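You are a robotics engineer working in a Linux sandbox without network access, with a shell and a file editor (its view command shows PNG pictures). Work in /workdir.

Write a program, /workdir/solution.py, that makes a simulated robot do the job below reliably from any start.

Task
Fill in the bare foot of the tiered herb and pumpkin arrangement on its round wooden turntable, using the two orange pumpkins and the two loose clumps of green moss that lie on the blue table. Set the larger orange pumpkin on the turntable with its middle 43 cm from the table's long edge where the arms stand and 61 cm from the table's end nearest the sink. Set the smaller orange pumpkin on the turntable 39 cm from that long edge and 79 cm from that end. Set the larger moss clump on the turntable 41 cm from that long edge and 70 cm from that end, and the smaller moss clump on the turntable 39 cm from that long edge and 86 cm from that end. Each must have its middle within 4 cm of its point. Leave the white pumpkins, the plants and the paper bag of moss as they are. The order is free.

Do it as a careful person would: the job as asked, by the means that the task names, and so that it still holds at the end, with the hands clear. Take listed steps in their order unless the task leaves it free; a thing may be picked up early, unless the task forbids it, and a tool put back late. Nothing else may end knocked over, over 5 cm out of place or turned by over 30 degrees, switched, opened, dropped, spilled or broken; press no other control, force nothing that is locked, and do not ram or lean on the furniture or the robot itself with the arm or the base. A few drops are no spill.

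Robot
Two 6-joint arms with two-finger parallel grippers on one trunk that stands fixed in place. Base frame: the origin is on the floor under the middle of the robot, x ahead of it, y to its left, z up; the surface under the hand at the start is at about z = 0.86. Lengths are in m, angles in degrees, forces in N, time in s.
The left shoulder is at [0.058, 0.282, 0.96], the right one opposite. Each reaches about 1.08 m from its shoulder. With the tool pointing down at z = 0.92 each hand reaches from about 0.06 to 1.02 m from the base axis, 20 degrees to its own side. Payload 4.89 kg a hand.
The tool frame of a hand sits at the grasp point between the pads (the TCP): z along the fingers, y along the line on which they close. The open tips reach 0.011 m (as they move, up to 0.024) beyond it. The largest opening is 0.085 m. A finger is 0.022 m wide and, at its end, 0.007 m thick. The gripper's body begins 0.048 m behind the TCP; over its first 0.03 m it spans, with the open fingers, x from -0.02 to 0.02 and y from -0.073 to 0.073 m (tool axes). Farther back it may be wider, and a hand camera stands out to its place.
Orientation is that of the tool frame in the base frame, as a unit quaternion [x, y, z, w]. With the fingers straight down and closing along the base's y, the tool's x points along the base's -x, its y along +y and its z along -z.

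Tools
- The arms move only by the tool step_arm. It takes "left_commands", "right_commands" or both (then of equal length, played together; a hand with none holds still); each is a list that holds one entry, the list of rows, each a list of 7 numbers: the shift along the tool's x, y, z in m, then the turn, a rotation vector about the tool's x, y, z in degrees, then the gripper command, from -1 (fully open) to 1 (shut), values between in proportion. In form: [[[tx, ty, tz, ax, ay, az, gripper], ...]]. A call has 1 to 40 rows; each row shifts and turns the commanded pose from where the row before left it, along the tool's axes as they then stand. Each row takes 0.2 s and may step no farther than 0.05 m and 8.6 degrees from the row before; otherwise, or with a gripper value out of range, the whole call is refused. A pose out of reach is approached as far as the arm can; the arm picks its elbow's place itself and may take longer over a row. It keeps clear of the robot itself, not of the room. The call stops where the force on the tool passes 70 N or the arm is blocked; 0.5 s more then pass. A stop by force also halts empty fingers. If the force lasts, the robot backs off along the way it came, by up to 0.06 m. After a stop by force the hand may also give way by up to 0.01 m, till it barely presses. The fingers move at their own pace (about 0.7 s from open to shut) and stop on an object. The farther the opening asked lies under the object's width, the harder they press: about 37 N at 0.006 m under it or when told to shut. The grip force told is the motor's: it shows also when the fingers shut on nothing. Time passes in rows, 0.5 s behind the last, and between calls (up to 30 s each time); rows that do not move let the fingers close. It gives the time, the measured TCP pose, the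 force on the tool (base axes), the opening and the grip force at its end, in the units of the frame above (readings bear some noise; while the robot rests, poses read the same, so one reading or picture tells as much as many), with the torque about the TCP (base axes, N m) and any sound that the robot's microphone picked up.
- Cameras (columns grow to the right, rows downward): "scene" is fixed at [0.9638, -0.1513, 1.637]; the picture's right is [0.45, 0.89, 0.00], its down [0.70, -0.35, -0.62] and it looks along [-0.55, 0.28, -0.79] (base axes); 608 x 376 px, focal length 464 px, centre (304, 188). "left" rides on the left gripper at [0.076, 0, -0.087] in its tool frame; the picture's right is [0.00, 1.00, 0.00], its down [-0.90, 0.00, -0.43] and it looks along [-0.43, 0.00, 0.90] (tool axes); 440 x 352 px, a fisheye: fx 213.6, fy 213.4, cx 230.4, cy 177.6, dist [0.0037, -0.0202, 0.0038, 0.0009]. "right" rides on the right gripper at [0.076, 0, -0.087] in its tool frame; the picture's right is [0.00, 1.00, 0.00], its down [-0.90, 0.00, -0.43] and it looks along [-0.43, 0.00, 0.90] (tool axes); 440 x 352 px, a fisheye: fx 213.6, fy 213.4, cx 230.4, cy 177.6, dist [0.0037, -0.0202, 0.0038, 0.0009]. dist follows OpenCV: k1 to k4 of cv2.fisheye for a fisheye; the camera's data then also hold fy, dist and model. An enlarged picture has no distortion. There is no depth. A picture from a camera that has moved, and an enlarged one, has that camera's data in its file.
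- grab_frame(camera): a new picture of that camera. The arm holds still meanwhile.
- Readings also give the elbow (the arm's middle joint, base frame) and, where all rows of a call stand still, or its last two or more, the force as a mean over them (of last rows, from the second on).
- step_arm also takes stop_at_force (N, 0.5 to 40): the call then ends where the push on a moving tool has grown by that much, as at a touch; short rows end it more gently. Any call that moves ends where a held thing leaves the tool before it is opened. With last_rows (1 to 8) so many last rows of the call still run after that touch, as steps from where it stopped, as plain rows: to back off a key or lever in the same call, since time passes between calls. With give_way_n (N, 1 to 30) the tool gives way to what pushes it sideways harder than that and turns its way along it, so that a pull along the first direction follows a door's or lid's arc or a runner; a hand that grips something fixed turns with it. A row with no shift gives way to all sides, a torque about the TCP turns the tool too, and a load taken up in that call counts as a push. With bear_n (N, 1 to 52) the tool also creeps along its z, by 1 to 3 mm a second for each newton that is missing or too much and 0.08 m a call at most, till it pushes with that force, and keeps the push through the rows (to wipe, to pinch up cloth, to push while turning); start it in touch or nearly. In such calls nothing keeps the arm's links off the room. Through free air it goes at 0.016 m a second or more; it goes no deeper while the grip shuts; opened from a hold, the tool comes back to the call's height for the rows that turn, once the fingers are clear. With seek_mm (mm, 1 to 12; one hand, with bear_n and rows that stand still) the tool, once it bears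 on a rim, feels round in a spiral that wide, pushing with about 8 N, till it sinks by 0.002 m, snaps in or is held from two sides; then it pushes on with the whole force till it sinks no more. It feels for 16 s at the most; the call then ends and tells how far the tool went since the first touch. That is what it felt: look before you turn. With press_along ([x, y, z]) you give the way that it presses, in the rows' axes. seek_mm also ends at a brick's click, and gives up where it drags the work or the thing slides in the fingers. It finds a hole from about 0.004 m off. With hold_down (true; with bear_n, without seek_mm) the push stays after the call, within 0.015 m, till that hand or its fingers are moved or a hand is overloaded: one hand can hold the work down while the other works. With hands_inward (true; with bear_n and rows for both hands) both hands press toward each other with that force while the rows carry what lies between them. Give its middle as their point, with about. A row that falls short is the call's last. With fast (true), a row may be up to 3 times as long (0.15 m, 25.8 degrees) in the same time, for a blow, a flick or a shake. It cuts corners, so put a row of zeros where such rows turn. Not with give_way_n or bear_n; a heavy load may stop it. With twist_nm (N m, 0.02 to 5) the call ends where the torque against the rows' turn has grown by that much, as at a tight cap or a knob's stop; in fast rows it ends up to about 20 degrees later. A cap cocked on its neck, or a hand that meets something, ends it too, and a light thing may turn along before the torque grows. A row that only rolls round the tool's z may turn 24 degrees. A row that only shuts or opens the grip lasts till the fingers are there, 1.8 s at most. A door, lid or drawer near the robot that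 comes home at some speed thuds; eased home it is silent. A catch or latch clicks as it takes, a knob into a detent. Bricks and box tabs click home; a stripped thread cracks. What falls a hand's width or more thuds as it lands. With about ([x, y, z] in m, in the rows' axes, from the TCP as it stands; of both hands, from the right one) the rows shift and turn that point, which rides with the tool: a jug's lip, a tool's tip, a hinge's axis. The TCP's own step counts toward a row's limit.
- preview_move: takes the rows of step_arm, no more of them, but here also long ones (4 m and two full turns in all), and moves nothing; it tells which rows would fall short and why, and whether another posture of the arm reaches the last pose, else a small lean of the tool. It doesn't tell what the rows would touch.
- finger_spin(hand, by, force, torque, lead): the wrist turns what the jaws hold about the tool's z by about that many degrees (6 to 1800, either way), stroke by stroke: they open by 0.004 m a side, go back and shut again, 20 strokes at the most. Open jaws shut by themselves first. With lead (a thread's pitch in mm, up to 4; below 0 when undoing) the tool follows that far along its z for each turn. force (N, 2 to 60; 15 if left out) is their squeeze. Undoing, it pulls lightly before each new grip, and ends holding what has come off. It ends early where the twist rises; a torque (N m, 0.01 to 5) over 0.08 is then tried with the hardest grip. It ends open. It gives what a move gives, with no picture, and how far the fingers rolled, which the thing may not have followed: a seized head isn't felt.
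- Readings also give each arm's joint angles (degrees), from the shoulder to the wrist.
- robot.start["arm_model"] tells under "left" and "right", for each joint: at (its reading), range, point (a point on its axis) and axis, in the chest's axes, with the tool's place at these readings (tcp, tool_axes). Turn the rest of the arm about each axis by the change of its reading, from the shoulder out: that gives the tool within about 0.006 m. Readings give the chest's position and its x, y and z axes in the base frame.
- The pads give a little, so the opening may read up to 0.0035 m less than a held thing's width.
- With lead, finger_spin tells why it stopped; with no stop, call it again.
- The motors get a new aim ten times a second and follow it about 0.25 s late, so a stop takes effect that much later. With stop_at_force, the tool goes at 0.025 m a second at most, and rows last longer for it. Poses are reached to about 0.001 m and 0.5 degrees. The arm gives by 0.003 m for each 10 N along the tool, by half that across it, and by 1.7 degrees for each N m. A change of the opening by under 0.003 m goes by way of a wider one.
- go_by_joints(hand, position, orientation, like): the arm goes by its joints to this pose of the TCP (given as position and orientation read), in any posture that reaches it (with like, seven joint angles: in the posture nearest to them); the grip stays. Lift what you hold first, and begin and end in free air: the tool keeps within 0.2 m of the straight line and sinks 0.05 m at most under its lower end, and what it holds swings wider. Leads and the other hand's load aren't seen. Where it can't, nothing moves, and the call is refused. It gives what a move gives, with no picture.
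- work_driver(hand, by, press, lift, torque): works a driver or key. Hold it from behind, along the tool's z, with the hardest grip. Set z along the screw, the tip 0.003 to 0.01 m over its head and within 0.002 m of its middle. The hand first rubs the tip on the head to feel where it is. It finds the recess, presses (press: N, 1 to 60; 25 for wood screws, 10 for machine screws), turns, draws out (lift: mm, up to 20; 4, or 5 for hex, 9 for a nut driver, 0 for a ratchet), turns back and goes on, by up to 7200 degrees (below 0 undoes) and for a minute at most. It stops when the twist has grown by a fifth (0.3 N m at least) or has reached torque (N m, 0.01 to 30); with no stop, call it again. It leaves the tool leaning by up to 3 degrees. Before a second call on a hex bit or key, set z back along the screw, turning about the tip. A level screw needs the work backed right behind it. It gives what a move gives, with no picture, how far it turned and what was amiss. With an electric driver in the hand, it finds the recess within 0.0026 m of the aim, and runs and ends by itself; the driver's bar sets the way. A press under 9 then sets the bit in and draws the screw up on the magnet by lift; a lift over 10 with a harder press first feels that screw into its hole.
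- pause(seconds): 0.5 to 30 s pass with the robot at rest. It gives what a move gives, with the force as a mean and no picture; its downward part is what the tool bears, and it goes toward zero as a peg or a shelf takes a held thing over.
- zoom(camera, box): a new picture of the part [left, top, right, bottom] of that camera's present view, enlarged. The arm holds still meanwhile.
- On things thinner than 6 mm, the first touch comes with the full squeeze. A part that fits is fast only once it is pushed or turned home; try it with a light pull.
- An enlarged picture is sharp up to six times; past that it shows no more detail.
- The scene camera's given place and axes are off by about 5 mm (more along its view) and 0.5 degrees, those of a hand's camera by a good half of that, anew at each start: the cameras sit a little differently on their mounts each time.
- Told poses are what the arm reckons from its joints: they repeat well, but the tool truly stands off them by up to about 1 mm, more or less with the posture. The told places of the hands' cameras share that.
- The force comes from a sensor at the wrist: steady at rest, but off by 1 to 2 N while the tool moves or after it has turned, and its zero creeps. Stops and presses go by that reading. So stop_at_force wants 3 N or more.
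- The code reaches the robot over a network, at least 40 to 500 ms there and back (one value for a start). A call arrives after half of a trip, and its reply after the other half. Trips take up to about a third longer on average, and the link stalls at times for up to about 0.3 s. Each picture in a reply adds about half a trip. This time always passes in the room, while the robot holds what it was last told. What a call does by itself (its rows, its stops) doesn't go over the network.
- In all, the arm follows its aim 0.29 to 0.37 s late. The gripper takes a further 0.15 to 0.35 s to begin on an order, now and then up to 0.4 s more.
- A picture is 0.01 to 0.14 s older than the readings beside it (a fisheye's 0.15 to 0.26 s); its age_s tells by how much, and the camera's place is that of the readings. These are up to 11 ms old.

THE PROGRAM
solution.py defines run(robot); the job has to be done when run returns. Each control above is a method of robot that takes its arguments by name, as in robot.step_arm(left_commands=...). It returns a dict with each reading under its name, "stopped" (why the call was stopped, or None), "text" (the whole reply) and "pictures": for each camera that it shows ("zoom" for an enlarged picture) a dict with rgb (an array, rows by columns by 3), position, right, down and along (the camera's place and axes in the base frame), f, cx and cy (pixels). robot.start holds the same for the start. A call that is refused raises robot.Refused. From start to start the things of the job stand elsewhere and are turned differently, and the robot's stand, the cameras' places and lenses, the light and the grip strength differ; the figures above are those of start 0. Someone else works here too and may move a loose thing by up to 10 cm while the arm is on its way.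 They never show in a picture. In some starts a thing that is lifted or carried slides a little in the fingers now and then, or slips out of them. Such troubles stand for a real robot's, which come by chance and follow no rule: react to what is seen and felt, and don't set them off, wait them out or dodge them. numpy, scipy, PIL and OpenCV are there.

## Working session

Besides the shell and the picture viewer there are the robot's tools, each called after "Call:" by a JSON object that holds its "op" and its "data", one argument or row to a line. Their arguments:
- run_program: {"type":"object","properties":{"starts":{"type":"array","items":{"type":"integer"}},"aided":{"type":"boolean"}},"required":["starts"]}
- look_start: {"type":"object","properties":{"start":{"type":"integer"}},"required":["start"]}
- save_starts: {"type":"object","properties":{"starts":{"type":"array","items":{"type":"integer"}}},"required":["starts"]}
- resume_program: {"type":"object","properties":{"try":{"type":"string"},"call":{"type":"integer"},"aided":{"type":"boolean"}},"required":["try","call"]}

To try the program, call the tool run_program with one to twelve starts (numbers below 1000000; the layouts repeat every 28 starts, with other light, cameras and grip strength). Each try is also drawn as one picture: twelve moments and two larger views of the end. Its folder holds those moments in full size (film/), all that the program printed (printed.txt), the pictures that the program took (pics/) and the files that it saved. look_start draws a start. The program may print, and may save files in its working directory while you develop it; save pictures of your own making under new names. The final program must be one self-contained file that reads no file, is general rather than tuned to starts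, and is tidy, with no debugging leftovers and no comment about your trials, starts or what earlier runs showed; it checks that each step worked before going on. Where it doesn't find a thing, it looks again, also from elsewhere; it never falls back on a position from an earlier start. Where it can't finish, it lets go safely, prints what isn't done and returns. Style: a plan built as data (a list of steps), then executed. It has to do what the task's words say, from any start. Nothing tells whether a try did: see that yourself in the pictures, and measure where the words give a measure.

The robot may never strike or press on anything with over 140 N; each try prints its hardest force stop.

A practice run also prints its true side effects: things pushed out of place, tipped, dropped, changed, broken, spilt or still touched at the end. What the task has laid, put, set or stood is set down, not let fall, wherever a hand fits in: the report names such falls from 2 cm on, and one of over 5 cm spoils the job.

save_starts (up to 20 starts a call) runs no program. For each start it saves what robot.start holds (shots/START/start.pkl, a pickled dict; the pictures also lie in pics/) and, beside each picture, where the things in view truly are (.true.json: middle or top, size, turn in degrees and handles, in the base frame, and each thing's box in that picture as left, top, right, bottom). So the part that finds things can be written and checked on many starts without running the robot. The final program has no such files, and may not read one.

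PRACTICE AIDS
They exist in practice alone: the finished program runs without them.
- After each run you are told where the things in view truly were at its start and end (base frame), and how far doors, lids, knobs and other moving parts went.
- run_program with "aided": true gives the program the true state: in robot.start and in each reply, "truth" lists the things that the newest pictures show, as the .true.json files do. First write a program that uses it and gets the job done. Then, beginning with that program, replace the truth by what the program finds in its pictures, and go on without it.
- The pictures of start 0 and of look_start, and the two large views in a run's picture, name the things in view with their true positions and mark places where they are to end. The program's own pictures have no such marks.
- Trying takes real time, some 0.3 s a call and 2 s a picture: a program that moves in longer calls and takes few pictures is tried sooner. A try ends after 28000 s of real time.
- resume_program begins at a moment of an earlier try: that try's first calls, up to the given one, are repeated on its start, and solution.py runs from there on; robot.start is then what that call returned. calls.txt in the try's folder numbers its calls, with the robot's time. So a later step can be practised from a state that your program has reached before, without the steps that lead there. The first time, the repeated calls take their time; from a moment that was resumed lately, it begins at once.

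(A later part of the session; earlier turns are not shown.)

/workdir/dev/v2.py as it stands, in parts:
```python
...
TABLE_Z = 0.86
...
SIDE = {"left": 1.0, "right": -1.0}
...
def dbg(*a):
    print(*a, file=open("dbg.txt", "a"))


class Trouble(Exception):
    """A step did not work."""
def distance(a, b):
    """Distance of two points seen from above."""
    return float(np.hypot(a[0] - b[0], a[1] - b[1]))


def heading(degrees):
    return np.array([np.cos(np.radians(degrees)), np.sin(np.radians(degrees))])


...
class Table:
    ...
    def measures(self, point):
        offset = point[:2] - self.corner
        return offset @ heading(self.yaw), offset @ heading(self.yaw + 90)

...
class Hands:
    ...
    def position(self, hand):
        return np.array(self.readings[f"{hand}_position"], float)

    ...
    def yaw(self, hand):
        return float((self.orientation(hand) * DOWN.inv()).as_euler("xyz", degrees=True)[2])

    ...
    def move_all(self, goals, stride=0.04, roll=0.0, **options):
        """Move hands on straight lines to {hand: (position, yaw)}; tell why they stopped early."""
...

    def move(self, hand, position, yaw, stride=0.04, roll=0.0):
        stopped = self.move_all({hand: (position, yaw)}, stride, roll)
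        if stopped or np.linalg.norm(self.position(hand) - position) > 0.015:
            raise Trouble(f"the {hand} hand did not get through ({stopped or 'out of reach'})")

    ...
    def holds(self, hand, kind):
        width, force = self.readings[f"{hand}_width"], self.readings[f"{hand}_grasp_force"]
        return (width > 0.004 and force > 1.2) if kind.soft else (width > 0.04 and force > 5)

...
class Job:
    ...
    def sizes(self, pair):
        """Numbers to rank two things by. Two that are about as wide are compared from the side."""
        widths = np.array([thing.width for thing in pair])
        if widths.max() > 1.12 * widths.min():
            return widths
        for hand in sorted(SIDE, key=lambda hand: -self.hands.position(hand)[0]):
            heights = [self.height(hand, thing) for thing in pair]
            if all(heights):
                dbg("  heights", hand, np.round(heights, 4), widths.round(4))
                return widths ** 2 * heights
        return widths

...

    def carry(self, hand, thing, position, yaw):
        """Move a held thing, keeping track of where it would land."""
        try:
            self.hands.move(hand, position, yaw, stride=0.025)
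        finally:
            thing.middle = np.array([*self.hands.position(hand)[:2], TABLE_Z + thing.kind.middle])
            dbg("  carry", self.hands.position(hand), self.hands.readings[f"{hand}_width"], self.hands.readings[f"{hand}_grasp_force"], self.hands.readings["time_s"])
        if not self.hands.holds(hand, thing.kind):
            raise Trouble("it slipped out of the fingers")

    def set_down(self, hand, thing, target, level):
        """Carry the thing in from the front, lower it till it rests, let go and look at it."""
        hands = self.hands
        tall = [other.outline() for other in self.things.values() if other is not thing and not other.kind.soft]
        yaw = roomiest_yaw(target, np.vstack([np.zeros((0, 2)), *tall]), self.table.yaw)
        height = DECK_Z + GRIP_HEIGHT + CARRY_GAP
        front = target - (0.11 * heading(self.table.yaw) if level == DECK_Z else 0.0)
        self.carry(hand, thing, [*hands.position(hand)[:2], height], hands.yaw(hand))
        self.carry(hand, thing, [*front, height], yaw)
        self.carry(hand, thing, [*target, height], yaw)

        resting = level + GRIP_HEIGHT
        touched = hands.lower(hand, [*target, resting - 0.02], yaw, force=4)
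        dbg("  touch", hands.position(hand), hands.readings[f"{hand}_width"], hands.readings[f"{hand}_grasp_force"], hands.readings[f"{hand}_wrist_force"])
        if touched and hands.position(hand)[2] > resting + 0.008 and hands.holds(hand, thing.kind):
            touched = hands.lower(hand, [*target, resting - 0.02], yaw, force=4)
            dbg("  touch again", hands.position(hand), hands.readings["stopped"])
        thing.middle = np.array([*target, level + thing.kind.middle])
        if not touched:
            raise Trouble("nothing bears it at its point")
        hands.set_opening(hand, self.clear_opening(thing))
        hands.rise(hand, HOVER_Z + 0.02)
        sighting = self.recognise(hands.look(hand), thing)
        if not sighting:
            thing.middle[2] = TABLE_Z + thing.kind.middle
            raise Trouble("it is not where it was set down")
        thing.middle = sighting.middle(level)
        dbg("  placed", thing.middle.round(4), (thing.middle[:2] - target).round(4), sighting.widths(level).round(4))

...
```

Call:
{"op": "run_program", "data": {
  "starts": [103,104,105,106,107,108]
}}

```text
start 103: the program ran to its end; ended at 202 s after 141 calls; force stops 0; side effects: none; picture: runs/012_start103/film.png
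truly, at the start (base frame, m): mini pumpkin middle [0.512, 0.001, 0.891], turned -90.0 degrees; turntable front top [0.675, 0.17, 0.91], turned -90.0 degrees; mini pumpkin middle [0.393, 0.275, 0.888], turned -42.0 degrees; moss clump middle [0.569, -0.16, 0.874]; moss clump middle [0.479, 0.45, 0.87]; sage sprig middle [0.836, 0.364, 1.16], turned to -0.1 degrees (shut 0.0, open 80.0); oregano sprig middle [0.86, 0.407, 1.052], turned to 0.0 degrees (shut 0.0, open 80.0); sage sprig middle [0.85, 0.351, 1.212], turned to -0.1 degrees (shut 0.0, open 80.0); wire vine sprig middle [0.813, 0.311, 1.029], turned to 0.0 degrees (shut 0.0, open 80.0); wire vine sprig middle [0.85, 0.336, 1.086], turned to 0.0 degrees (shut 0.0, open 80.0); nursery pot middle [0.733, 0.517, 0.906], turned -178.0 degrees; oregano sprig middle [0.859, 0.421, 1.036], turned to 0.0 degrees (shut 0.0, open 80.0); oregano sprig middle [0.855, 0.436, 1.022], turned to -0.0 degrees (shut 0.0, open 80.0); oregano sprig middle [0.879, 0.425, 1.093], turned to -0.1 degrees (shut 0.0, open 80.0); marjoram sprig middle [0.859, 0.339, 1.174], turned to -0.0 degrees (shut 0.0, open 80.0); wire vine sprig middle [0.822, 0.314, 1.032], turned to 0.0 degrees (shut 0.0, open 80.0)
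truly, at the end (base frame, m): mini pumpkin middle [0.7, 0.055, 0.941], turned -90.0 degrees; turntable front top [0.675, 0.17, 0.91], turned -90.0 degrees; mini pumpkin middle [0.661, 0.237, 0.938], turned -47.0 degrees; moss clump middle [0.676, 0.145, 0.924]; moss clump middle [0.661, 0.305, 0.92]; ball of twine middle [0.63, 0.72, 0.895], turned -90.0 degrees; mini pumpkin middle [0.611, -0.46, 0.893], turned -166.0 degrees
truly, parts that move: sage sprig turns from 0 (shut) to 80 (open) degrees: -0.1 at the start, -0.1 to -0.1 on the way, -0.1 at the end; oregano sprig turns from 0 (shut) to 80 (open) degrees: 0 at the start, -0.1 to 0 on the way, 0 at the end; sage sprig turns from 0 (shut) to 80 (open) degrees: -0.1 at the start, -0.1 to -0.1 on the way, -0.1 at the end; wire vine sprig turns from 0 (shut) to 80 (open) degrees: 0 at the start, 0 to 0 on the way, 0 at the end; wire vine sprig turns from 0 (shut) to 80 (open) degrees: 0 at the start, 0 to 0 on the way, 0 at the end; oregano sprig turns from 0 (shut) to 80 (open) degrees: 0 at the start, 0 to 0 on the way, 0 at the end; oregano sprig turns from 0 (shut) to 80 (open) degrees: -0 at the start, -0 to -0 on the way, -0 at the end; marjoram sprig turns from 0 (shut) to 80 (open) degrees: -0 at the start, -0 to -0 on the way, 0 at the end
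smaller orange pumpkin: the left hand did not get through (stopped in row 4 (left hand): the held thing left the tool; the commanded pose is now the measured one)
Done: the larger moss clump is 0.2 cm from its point.
Done: the smaller moss clump is 0.1 cm from its point.
Done: the larger orange pumpkin is 0.1 cm from its point.
Done: the smaller orange pumpkin is 0.2 cm from its point.

start 104: the program ran to its end; ended at 166 s after 108 calls; force stops 0; side effects: none; picture: runs/012_start104/film.png
truly, at the start (base frame, m): mini pumpkin middle [0.489, -0.123, 0.891], turned -177.0 degrees; turntable front top [0.675, 0.17, 0.91], turned -90.0 degrees; mini pumpkin middle [0.379, 0.251, 0.888], turned 12.0 degrees; moss clump middle [0.569, -0.16, 0.874]; moss clump middle [0.479, 0.45, 0.87]; nursery pot middle [0.733, 0.517, 0.906], turned -178.0 degrees; wire vine sprig middle [0.776, 0.297, 0.962], turned to 0.0 degrees (shut 0.0, open 80.0); wire vine sprig middle [0.813, 0.311, 1.029], turned to 0.0 degrees (shut 0.0, open 80.0); wire vine sprig middle [0.822, 0.314, 1.032], turned to 0.0 degrees (shut 0.0, open 80.0); wire vine sprig middle [0.824, 0.322, 1.01], turned to 0.0 degrees (shut 0.0, open 80.0); wire vine sprig middle [0.827, 0.309, 1.028], turned to -0.0 degrees (shut 0.0, open 80.0); wire vine sprig middle [0.825, 0.341, 0.995], turned to 0.0 degrees (shut 0.0, open 80.0); wire vine sprig middle [0.822, 0.3, 0.998], turned to 0.0 degrees (shut 0.0, open 80.0); wire vine sprig middle [0.838, 0.285, 1.048], turned to -0.0 degrees (shut 0.0, open 80.0); wire vine sprig middle [0.791, 0.213, 1.017], turned to 0.0 degrees (shut 0.0, open 80.0); oregano sprig middle [0.855, 0.436, 1.022], turned to -0.0 degrees (shut 0.0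, open 80.0)
truly, at the end (base frame, m): mini pumpkin middle [0.702, 0.047, 0.941], turned -177.0 degrees; turntable front top [0.675, 0.17, 0.91], turned -90.0 degrees; mini pumpkin middle [0.658, 0.227, 0.938], turned 12.0 degrees; moss clump middle [0.682, 0.137, 0.924]; moss clump middle [0.658, 0.298, 0.92]; ball of twine middle [0.63, 0.72, 0.895], turned -90.0 degrees; mini pumpkin middle [0.611, -0.46, 0.893], turned -166.0 degrees
truly, parts that move: wire vine sprig turns from 0 (shut) to 80 (open) degrees: 0 at the start, 0 to 0 on the way, 0 at the end; wire vine sprig turns from 0 (shut) to 80 (open) degrees: 0 at the start, 0 to 0 on the way, 0 at the end; wire vine sprig turns from 0 (shut) to 80 (open) degrees: 0 at the start, 0 to 0 on the way, 0 at the end; wire vine sprig turns from 0 (shut) to 80 (open) degrees: 0 at the start, 0 to 0 on the way, 0 at the end; wire vine sprig turns from 0 (shut) to 80 (open) degrees: -0 at the start, -0 to -0 on the way, 0 at the end; wire vine sprig turns from 0 (shut) to 80 (open) degrees: 0 at the start, 0 to 0 on the way, 0 at the end; wire vine sprig turns from 0 (shut) to 80 (open) degrees: -0 at the start, -0 to -0 on the way, -0 at the end; wire vine sprig turns from 0 (shut) to 80 (open) degrees: 0 at the start, 0 to 0 on the way, 0 at the end
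Done: the larger moss clump is 0.6 cm from its point.
Done: the smaller moss clump is 0.0 cm from its point.
Done: the larger orange pumpkin is 0.5 cm from its point.
Done: the smaller orange pumpkin is 0.2 cm from its point.

start 105: the program ran to its end; ended at 151 s after 108 calls; force stops 0; side effects: none; picture: runs/012_start105/film.png
truly, at the start (base frame, m): mini pumpkin middle [0.472, -0.034, 0.891], turned -3.0 degrees; turntable front top [0.675, 0.17, 0.91], turned -90.0 degrees; mini pumpkin middle [0.322, 0.253, 0.888], turned -135.0 degrees; moss clump middle [0.569, -0.16, 0.874]; moss clump middle [0.479, 0.45, 0.87]; sage sprig middle [0.836, 0.364, 1.16], turned to -0.1 degrees (shut 0.0, open 80.0); nursery pot middle [0.733, 0.517, 0.906], turned -178.0 degrees; sage sprig middle [0.85, 0.351, 1.212], turned to -0.1 degrees (shut 0.0, open 80.0); wire vine sprig middle [0.813, 0.311, 1.029], turned to 0.0 degrees (shut 0.0, open 80.0); marjoram sprig middle [0.859, 0.339, 1.174], turned to -0.0 degrees (shut 0.0, open 80.0); wire vine sprig middle [0.822, 0.314, 1.032], turned to 0.0 degrees (shut 0.0, open 80.0); wire vine sprig middle [0.776, 0.297, 0.962], turned to 0.0 degrees (shut 0.0, open 80.0); wire vine sprig middle [0.85, 0.336, 1.086], turned to 0.0 degrees (shut 0.0, open 80.0); oregano sprig middle [0.86, 0.407, 1.052], turned to 0.0 degrees (shut 0.0, open 80.0); oregano sprig middle [0.859, 0.421, 1.036], turned to 0.0 degrees (shut 0.0, open 80.0); wire vine sprig middle [0.824, 0.322, 1.01], turned to 0.0 degrees (shut 0.0, open 80.0)
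truly, at the end (base frame, m): mini pumpkin middle [0.699, 0.048, 0.941], turned -3.0 degrees; turntable front top [0.675, 0.169, 0.91], turned -90.0 degrees; mini pumpkin middle [0.659, 0.226, 0.938], turned -135.0 degrees; moss clump middle [0.681, 0.136, 0.924]; moss clump middle [0.66, 0.295, 0.92]; ball of twine middle [0.63, 0.72, 0.895], turned -90.0 degrees; mini pumpkin middle [0.611, -0.46, 0.893], turned -166.0 degrees
truly, parts that move: sage sprig turns from 0 (shut) to 80 (open) degrees: -0.1 at the start, -0.1 to -0.1 on the way, -0.1 at the end; sage sprig turns from 0 (shut) to 80 (open) degrees: -0.1 at the start, -0.1 to -0.1 on the way, -0.1 at the end; wire vine sprig turns from 0 (shut) to 80 (open) degrees: 0 at the start, 0 to 0 on the way, 0 at the end; marjoram sprig turns from 0 (shut) to 80 (open) degrees: -0 at the start, -0 to -0 on the way, 0 at the end; wire vine sprig turns from 0 (shut) to 80 (open) degrees: 0 at the start, 0 to 0 on the way, 0 at the end; wire vine sprig turns from 0 (shut) to 80 (open) degrees: 0 at the start, 0 to 0 on the way, 0 at the end; wire vine sprig turns from 0 (shut) to 80 (open) degrees: 0 at the start, 0 to 0 on the way, 0 at the end; oregano sprig turns from 0 (shut) to 80 (open) degrees: 0 at the start, 0 to 0 on the way, 0 at the end
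Done: the larger moss clump is 0.5 cm from its point.
Done: the smaller moss clump is 0.4 cm from its point.
Done: the larger orange pumpkin is 0.4 cm from its point.
Done: the smaller orange pumpkin is 0.2 cm from its point.

start 106: the program ran to its end; ended at 147 s after 106 calls; force stops 0; side effects: none; picture: runs/012_start106/film.png
truly, at the start (base frame, m): mini pumpkin middle [0.484, -0.087, 0.891], turned -86.0 degrees; turntable front top [0.675, 0.22, 0.91], turned -90.0 degrees; mini pumpkin middle [0.389, 0.331, 0.888], turned -85.0 degrees; moss clump middle [0.569, -0.11, 0.874]; moss clump middle [0.479, 0.5, 0.87]; mini pumpkin middle [0.66, -0.24, 0.893], turned -27.0 degrees; sage sprig middle [0.836, 0.414, 1.16], turned to -0.1 degrees (shut 0.0, open 80.0); wire vine sprig middle [0.776, 0.347, 0.962], turned to 0.0 degrees (shut 0.0, open 80.0); wire vine sprig middle [0.813, 0.361, 1.029], turned to 0.0 degrees (shut 0.0, open 80.0); wire vine sprig middle [0.791, 0.263, 1.017], turned to 0.0 degrees (shut 0.0, open 80.0); sage sprig middle [0.85, 0.401, 1.212], turned to -0.1 degrees (shut 0.0, open 80.0); mini pumpkin middle [0.611, -0.41, 0.893], turned -166.0 degrees; mini pumpkin middle [0.84, 0.067, 0.941], turned -90.0 degrees; wire vine sprig middle [0.822, 0.364, 1.032], turned to 0.0 degrees (shut 0.0, open 80.0); wire vine sprig middle [0.849, 0.346, 1.124], turned to 0.0 degrees (shut 0.0, open 80.0); wire vine sprig middle [0.823, 0.269, 1.062], turned to 0.0 degrees (shut 0.0, open 80.0)
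truly, at the end (base frame, m): mini pumpkin middle [0.705, 0.102, 0.941], turned -87.0 degrees; turntable front top [0.675, 0.22, 0.91], turned -90.0 degrees; mini pumpkin middle [0.665, 0.284, 0.938], turned -84.0 degrees; moss clump middle [0.684, 0.191, 0.924]; moss clump middle [0.664, 0.351, 0.92]; ball of twine middle [0.63, 0.77, 0.895], turned -90.0 degrees; mini pumpkin middle [0.611, -0.41, 0.893], turned -166.0 degrees
truly, parts that move: sage sprig turns from 0 (shut) to 80 (open) degrees: -0.1 at the start, -0.1 to -0.1 on the way, -0.1 at the end; wire vine sprig turns from 0 (shut) to 80 (open) degrees: 0 at the start, 0 to 0 on the way, 0 at the end; wire vine sprig turns from 0 (shut) to 80 (open) degrees: 0 at the start, 0 to 0 on the way, 0 at the end; wire vine sprig turns from 0 (shut) to 80 (open) degrees: 0 at the start, 0 to 0 on the way, 0 at the end; sage sprig turns from 0 (shut) to 80 (open) degrees: -0.1 at the start, -0.1 to -0.1 on the way, -0.1 at the end; wire vine sprig turns from 0 (shut) to 80 (open) degrees: 0 at the start, 0 to 0 on the way, 0 at the end; wire vine sprig turns from 0 (shut) to 80 (open) degrees: 0 at the start, 0 to 0 on the way, 0 at the end; wire vine sprig turns from 0 (shut) to 80 (open) degrees: 0 at the start, 0 to 0 on the way, 0 at the end
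Done: the larger moss clump is 0.4 cm from its point.
Done: the smaller moss clump is 0.6 cm from its point.
Done: the larger orange pumpkin is 0.3 cm from its point.
Done: the smaller orange pumpkin is 0.3 cm from its point.

start 107: the program ran to its end; ended at 154 s after 115 calls; force stops 0; side effects: none; picture: runs/012_start107/film.png
truly, at the start (base frame, m): mini pumpkin middle [0.406, 0.086, 0.891], turned -89.0 degrees; turntable front top [0.725, 0.22, 0.91], turned -90.0 degrees; mini pumpkin middle [0.384, 0.311, 0.888], turned -22.0 degrees; moss clump middle [0.619, -0.11, 0.874]; moss clump middle [0.529, 0.5, 0.87]; nursery pot middle [0.783, 0.567, 0.906], turned -178.0 degrees; wire vine sprig middle [0.826, 0.347, 0.962], turned to 0.0 degrees (shut 0.0, open 80.0); mini pumpkin middle [0.71, -0.24, 0.893], turned -27.0 degrees; wire vine sprig middle [0.863, 0.361, 1.029], turned to 0.0 degrees (shut 0.0, open 80.0); sage sprig middle [0.886, 0.414, 1.16], turned to -0.1 degrees (shut 0.0, open 80.0); wire vine sprig middle [0.872, 0.364, 1.032], turned to 0.0 degrees (shut 0.0, open 80.0); wire vine sprig middle [0.874, 0.372, 1.01], turned to 0.0 degrees (shut 0.0, open 80.0); wire vine sprig middle [0.877, 0.359, 1.028], turned to -0.0 degrees (shut 0.0, open 80.0); wire vine sprig middle [0.841, 0.263, 1.017], turned to 0.0 degrees (shut 0.0, open 80.0); wire vine sprig middle [0.872, 0.35, 0.998], turned to 0.0 degrees (shut 0.0, open 80.0); wire vine sprig middle [0.9, 0.386, 1.086], turned to 0.0 degrees (shut 0.0, open 80.0)
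truly, at the end (base frame, m): mini pumpkin middle [0.746, 0.1, 0.941], turned -97.0 degrees; turntable front top [0.725, 0.219, 0.91], turned -90.0 degrees; mini pumpkin middle [0.707, 0.28, 0.938], turned -21.0 degrees; moss clump middle [0.727, 0.189, 0.924]; moss clump middle [0.708, 0.349, 0.92]
truly, parts that move: wire vine sprig turns from 0 (shut) to 80 (open) degrees: 0 at the start, 0 to 0 on the way, 0 at the end; wire vine sprig turns from 0 (shut) to 80 (open) degrees: 0 at the start, 0 to 0 on the way, 0 at the end; sage sprig turns from 0 (shut) to 80 (open) degrees: -0.1 at the start, -0.1 to 0 on the way, -0.1 at the end; wire vine sprig turns from 0 (shut) to 80 (open) degrees: 0 at the start, 0 to 0 on the way, 0 at the end; wire vine sprig turns from 0 (shut) to 80 (open) degrees: 0 at the start, 0 to 0 on the way, 0 at the end; wire vine sprig turns from 0 (shut) to 80 (open) degrees: -0 at the start, -0 to -0 on the way, 0 at the end; wire vine sprig turns from 0 (shut) to 80 (open) degrees: 0 at the start, 0 to 0 on the way, 0 at the end; wire vine sprig turns from 0 (shut) to 80 (open) degrees: 0 at the start, 0 to 0 on the way, 0 at the end
larger orange pumpkin: it has moved
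Done: the larger moss clump is 0.4 cm from its point.
Done: the smaller moss clump is 0.5 cm from its point.
Done: the larger orange pumpkin is 0.4 cm from its point.
Done: the smaller orange pumpkin is 0.3 cm from its point.

start 108: the program ran to its end; ended at 180 s after 137 calls; force stops 0; side effects: none; picture: runs/012_start108/film.png
truly, at the start (base frame, m): mini pumpkin middle [0.503, -0.148, 0.891], turned 0.0 degrees; turntable front top [0.675, 0.12, 0.91], turned -90.0 degrees; mini pumpkin middle [0.457, 0.209, 0.888], turned 54.0 degrees; moss clump middle [0.569, -0.21, 0.874]; moss clump middle [0.479, 0.4, 0.87]; nursery pot middle [0.733, 0.467, 0.906], turned -178.0 degrees; wire vine sprig middle [0.813, 0.261, 1.029], turned to 0.0 degrees (shut 0.0, open 80.0); wire vine sprig middle [0.822, 0.264, 1.032], turned to 0.0 degrees (shut 0.0, open 80.0); oregano sprig middle [0.86, 0.358, 1.052], turned to 0.0 degrees (shut 0.0, open 80.0); wire vine sprig middle [0.776, 0.247, 0.962], turned to 0.0 degrees (shut 0.0, open 80.0); wire vine sprig middle [0.824, 0.272, 1.01], turned to 0.0 degrees (shut 0.0, open 80.0); oregano sprig middle [0.855, 0.386, 1.022], turned to -0.0 degrees (shut 0.0, open 80.0); wire vine sprig middle [0.827, 0.259, 1.028], turned to -0.0 degrees (shut 0.0, open 80.0); wire vine sprig middle [0.825, 0.291, 0.995], turned to 0.0 degrees (shut 0.0, open 80.0); wire vine sprig middle [0.849, 0.246, 1.124], turned to 0.0 degrees (shut 0.0, open 80.0); wire vine sprig middle [0.858, 0.271, 1.083], turned to 0.0 degrees (shut 0.0, open 80.0)
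truly, at the end (base frame, m): mini pumpkin middle [0.701, 0.001, 0.941], turned -4.0 degrees; turntable front top [0.675, 0.12, 0.91], turned -90.0 degrees; mini pumpkin middle [0.662, 0.181, 0.938], turned 51.0 degrees; moss clump middle [0.679, 0.089, 0.924]; moss clump middle [0.662, 0.249, 0.92]; mini pumpkin middle [0.611, -0.51, 0.893], turned -166.0 degrees; ball of twine middle [0.63, 0.67, 0.895], turned -90.0 degrees; oregano cutting middle [0.621, 0.82, 0.868], turned -90.0 degrees
truly, parts that move: wire vine sprig turns from 0 (shut) to 80 (open) degrees: 0 at the start, 0 to 0 on the way, 0 at the end; wire vine sprig turns from 0 (shut) to 80 (open) degrees: 0 at the start, 0 to 0 on the way, 0 at the end; oregano sprig turns from 0 (shut) to 80 (open) degrees: 0 at the start, 0 to 0 on the way, 0 at the end; wire vine sprig turns from 0 (shut) to 80 (open) degrees: 0 at the start, 0 to 0 on the way, 0 at the end; wire vine sprig turns from 0 (shut) to 80 (open) degrees: 0 at the start, 0 to 0 on the way, 0 at the end; oregano sprig turns from 0 (shut) to 80 (open) degrees: -0 at the start, -0 to -0 on the way, -0 at the end; wire vine sprig turns from 0 (shut) to 80 (open) degrees: -0 at the start, -0 to -0 on the way, 0 at the end; wire vine sprig turns from 0 (shut) to 80 (open) degrees: 0 at the start, 0 to 0 on the way, 0 at the end
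larger orange pumpkin: the right hand did not get through (stopped in row 4 (right hand): the held thing left the tool; the commanded pose is now the measured one)
smaller orange pumpkin: it has moved
Done: the larger moss clump is 0.2 cm from its point.
Done: the smaller moss clump is 0.8 cm from its point.
Done: the larger orange pumpkin is 0.1 cm from its point.
Done: the smaller orange pumpkin is 0.4 cm from its point.
```

```bash
cd /workdir; grep -h -E "heights|orange pumpkin L|moss clump L" runs/012_*/dbg.txt; for s in 103 108; do echo == $s; sed -n '/orange pumpkin .* yaw/,$p' runs/012_start$s/dbg.txt | cut -c1-120; done
```

```text
  heights left [0.0592 0.0497] [0.0735 0.0723]
   orange pumpkin L [0.509 0.   ] S [0.389 0.275] 1.23
   moss clump L [ 0.569 -0.156] S [0.476 0.45 ] 1.37
  heights left [0.0621 0.052 ] [0.0742 0.0728]
   orange pumpkin L [ 0.49  -0.122] S [0.381 0.252] 1.24
   moss clump L [ 0.568 -0.161] S [0.481 0.45 ] 1.37
  heights left [0.0625 0.0542] [0.074  0.0726]
   orange pumpkin L [ 0.474 -0.034] S [0.323 0.253] 1.2
   moss clump L [ 0.57  -0.162] S [0.481 0.45 ] 1.33
  heights left [0.0595 0.0536] [0.0731 0.072 ]
   orange pumpkin L [ 0.485 -0.089] S [0.39  0.329] 1.15
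   moss clump L [ 0.571 -0.111] S [0.481 0.5  ] 1.37
  heights left [0.0597 0.0487] [0.0737 0.0728]
   orange pumpkin L [0.403 0.081] S [0.38  0.309] 1.26
   moss clump L [ 0.618 -0.111] S [0.527 0.498] 1.35
  heights left [0.0606 0.0524] [0.0718 0.0707]
   orange pumpkin L [ 0.504 -0.151] S [0.458 0.208] 1.19
   moss clump L [ 0.57  -0.208] S [0.481 0.398] 1.4
== 103
  larger orange pumpkin left yaw 0 t 126.8
  hover [5.074e-01 5.000e-04 8.860e-01]
  grip 0.0709 34.9 [0.2, 0.1, -0.1]
  carry [0.5071 0.0011 0.9666] 0.0709 34.4 139.7
  carry [0.5861 0.0545 0.9673] 0.0709 35.0 141.4
  carry [0.6952 0.0557 0.9659] 0.0709 34.8 143.2
  touch [0.6955 0.0555 0.9364] 0.0709 34.9 [0.6, -0.2, 0.2]
  placed [0.695  0.0548 0.936 ] [-0.0005 -0.0005] [0.0715 0.0748]
  locate left [0.3894 0.2739 0.886 ] {0.86: 0.0022, 0.91: 0.0176} [0.069  0.0717]
  smaller orange pumpkin left yaw 0 t 153.5
  hover [0.3867 0.274  0.886 ]
  grip 0.0712 34.8 [0.0, -0.3, -0.4]
  carry [0.3864 0.274  0.9667] 0.0 28.4 166.6
  locate left [0.3928 0.2771 0.886 ] {0.86: 0.0019, 0.91: 0.0175} [0.0685 0.0722]
  smaller orange pumpkin left yaw 0 t 174.8
  hover [0.3899 0.2769 0.886 ]
  grip 0.0705 34.3 [-0.8, 0.8, 3.1]
  carry [0.389  0.2773 0.9662] 0.0705 34.9 187.1
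  carry [0.5462 0.2344 0.9663] 0.0705 34.6 189.3
  carry [0.6546 0.2358 0.9673] 0.0705 34.7 191.2
  touch [0.6545 0.2351 0.9384] 0.0705 35.3 [0.6, 0.9, 0.5]
  placed [0.6555 0.236  0.936 ] [0.0006 0.0008] [0.0695 0.0722]
== 108
  larger orange pumpkin right yaw 0 t 94.3
  hover [ 0.5019 -0.1479  0.886 ]
  grip 0.0715 25.7 [0.3, -0.8, 2.9]
  carry [ 0.5019 -0.148   0.9662] 0.0 21.2 106.8
  locate right [ 0.4934 -0.1624  0.886 ] {0.86: 0.002, 0.91: 0.0179} [0.0704 0.0737]
  larger orange pumpkin right yaw 0 t 114.4
  hover [ 0.492  -0.1631  0.886 ]
  grip 0.0729 25.2 [0.9, 0.2, 0.5]
  carry [ 0.492  -0.1634  0.9669] 0.0729 25.3 125.2
  carry [0.5874 0.0013 0.9669] 0.0729 25.6 127.4
  carry [6.987e-01 8.000e-04 9.675e-01] 0.0725 23.8 129.1
  touch [6.993e-01 8.000e-04 9.381e-01] 0.0725 24.0 [0.2, -0.4, -0.5]
  placed [7.006e-01 4.000e-04 9.360e-01] [ 0.0024 -0.0002] [0.0706 0.0755]
  locate left [0.4576 0.2082 0.886 ] {0.86: 0.0037, 0.91: 0.019} [0.0665 0.0704]
  smaller orange pumpkin left yaw 0 t 144.2
  hover [0.4964 0.2377 0.886 ]
  locate left [0.5381 0.2632 0.886 ] {0.86: 0.0049, 0.91: 0.0206} [0.0662 0.0695]
  locate left [0.5398 0.2647 0.886 ] {0.86: 0.005, 0.91: 0.02} [0.0663 0.0701]
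  smaller orange pumpkin left yaw 0 t 155.7
  hover [0.535  0.2656 0.886 ]
  grip 0.0729 26.2 [-0.5, 0.3, 0.1]
  carry [0.5353 0.2661 0.9675] 0.0729 25.7 166.4
  carry [0.5476 0.1804 0.9656] 0.0729 26.4 167.8
  carry [0.6576 0.1803 0.9678] 0.0729 25.3 169.5
  touch [0.6581 0.1805 0.9364] 0.0729 25.4 [0.7, -0.4, 0.9]
  placed [0.658  0.1808 0.936 ] [0.0001 0.0002] [0.0649 0.0704]
```

View /workdir/runs/012_start103/film.png

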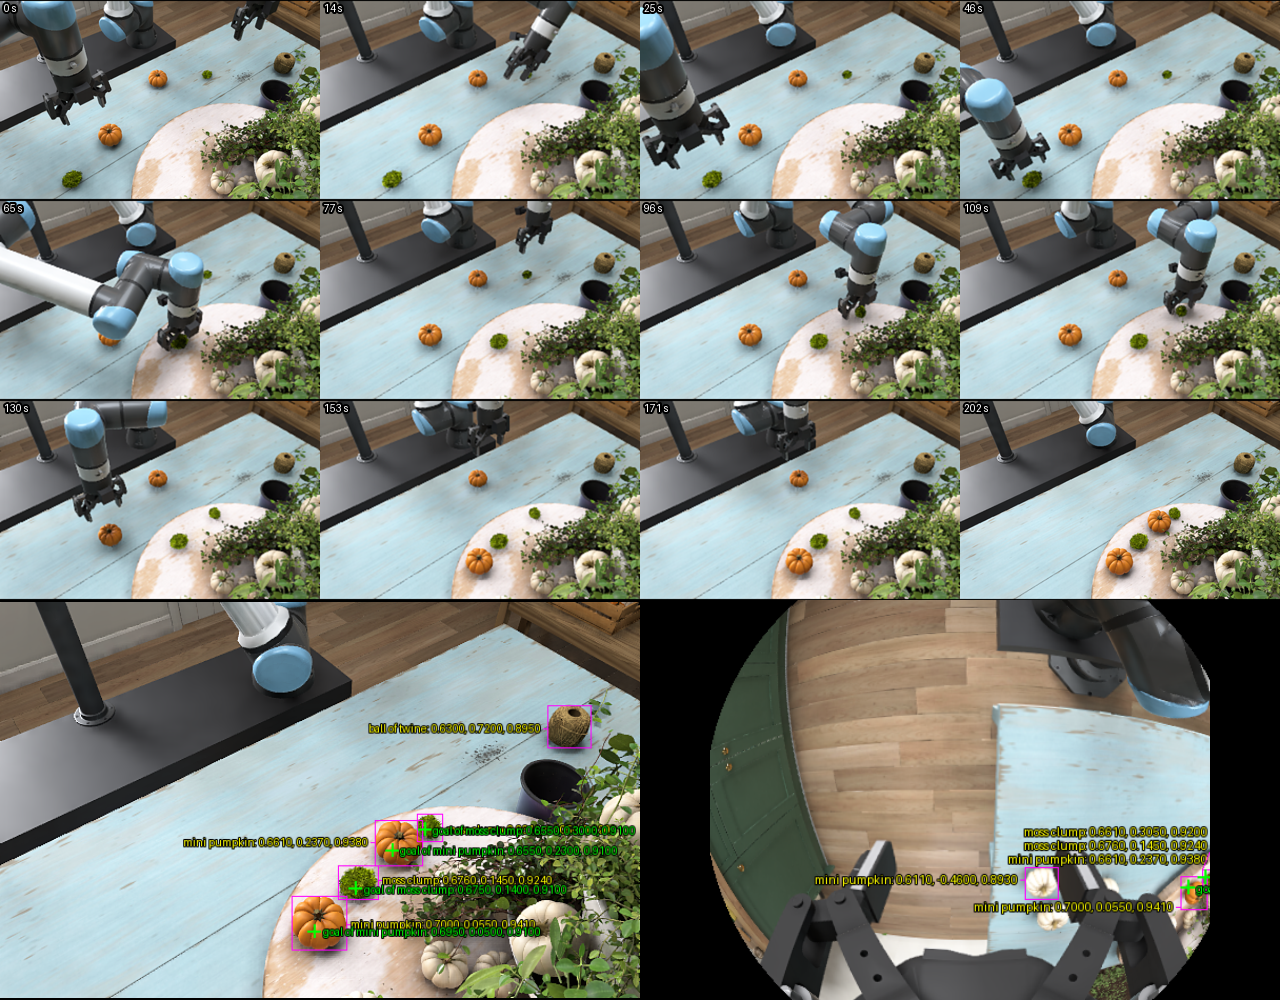

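```bash
cd /workdir; python3 - <<'E'
import re
p='dev/v2.py'; s=open(p).read()
def rep(a,b,n=1):
    global s
    assert s.count(a)==n,(a,s.count(a))
    s=s.replace(a,b)

i=s.index('    def carry(self'); j=s.index('    def set_down(')
s=s[:i]+'''    def carry(self, hand, thing, position, yaw):
        """Move a held thing, keeping track of where it would land."""
        hands = self.hands
        stopped = hands.move_all({hand: (position, yaw)}, stride=0.025)
        thing.middle = np.array([*hands.position(hand)[:2], TABLE_Z + thing.kind.middle])
        dbg("  carry", hands.position(hand).round(3), hands.readings[f"{hand}_width"], hands.readings[f"{hand}_grasp_force"], hands.readings["time_s"], stopped)
        if not hands.holds(hand, thing.kind):
            raise Trouble("it slipped out of the fingers")
        hands.check_arrival(hand, position)

'''+s[j:]
rep('''        stopped = self.move_all({hand: (position, yaw)}, stride, roll)
        if stopped or np.linalg.norm(self.position(hand) - position) > 0.015:
''','''        self.move_all({hand: (position, yaw)}, roll=roll)
        self.check_arrival(hand, position)

    def check_arrival(self, hand, position):
        stopped = self.readings["stopped"]
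        if stopped or np.linalg.norm(self.position(hand) - position) > 0.015:
''')
rep('def move(self, hand, position, yaw, stride=0.04, roll=0.0):','def move(self, hand, position, yaw, roll=0.0):')
rep('''        self.carry(hand, thing, [*hands.position(hand)[:2], height], hands.yaw(hand))
''','''        inward = np.clip(0.09 - self.table.measures(thing.middle)[0], 0.0, 0.04) * heading(self.table.yaw)
        self.carry(hand, thing, [*(hands.position(hand)[:2] + inward), height], hands.yaw(hand))
''')
rep('''"""Carry the thing in from the front, lower it till it rests, let go and look at it."""''',
'''"""Lift the thing clear of the table's edge, bring it in from the front, set it down and look at it."""''')
rep('''        for hand in sorted(SIDE, key=lambda hand: -self.hands.position(hand)[0]):
''','''        for hand in sorted(SIDE, key=lambda hand: distance(pair[0].middle / 2 + pair[1].middle / 2, self.hands.bases[hand])):
''')
open(p,'w').write(s)
E
cp dev/v2.py solution.py; python3 -c "import solution"
```

```text
(no output)
```

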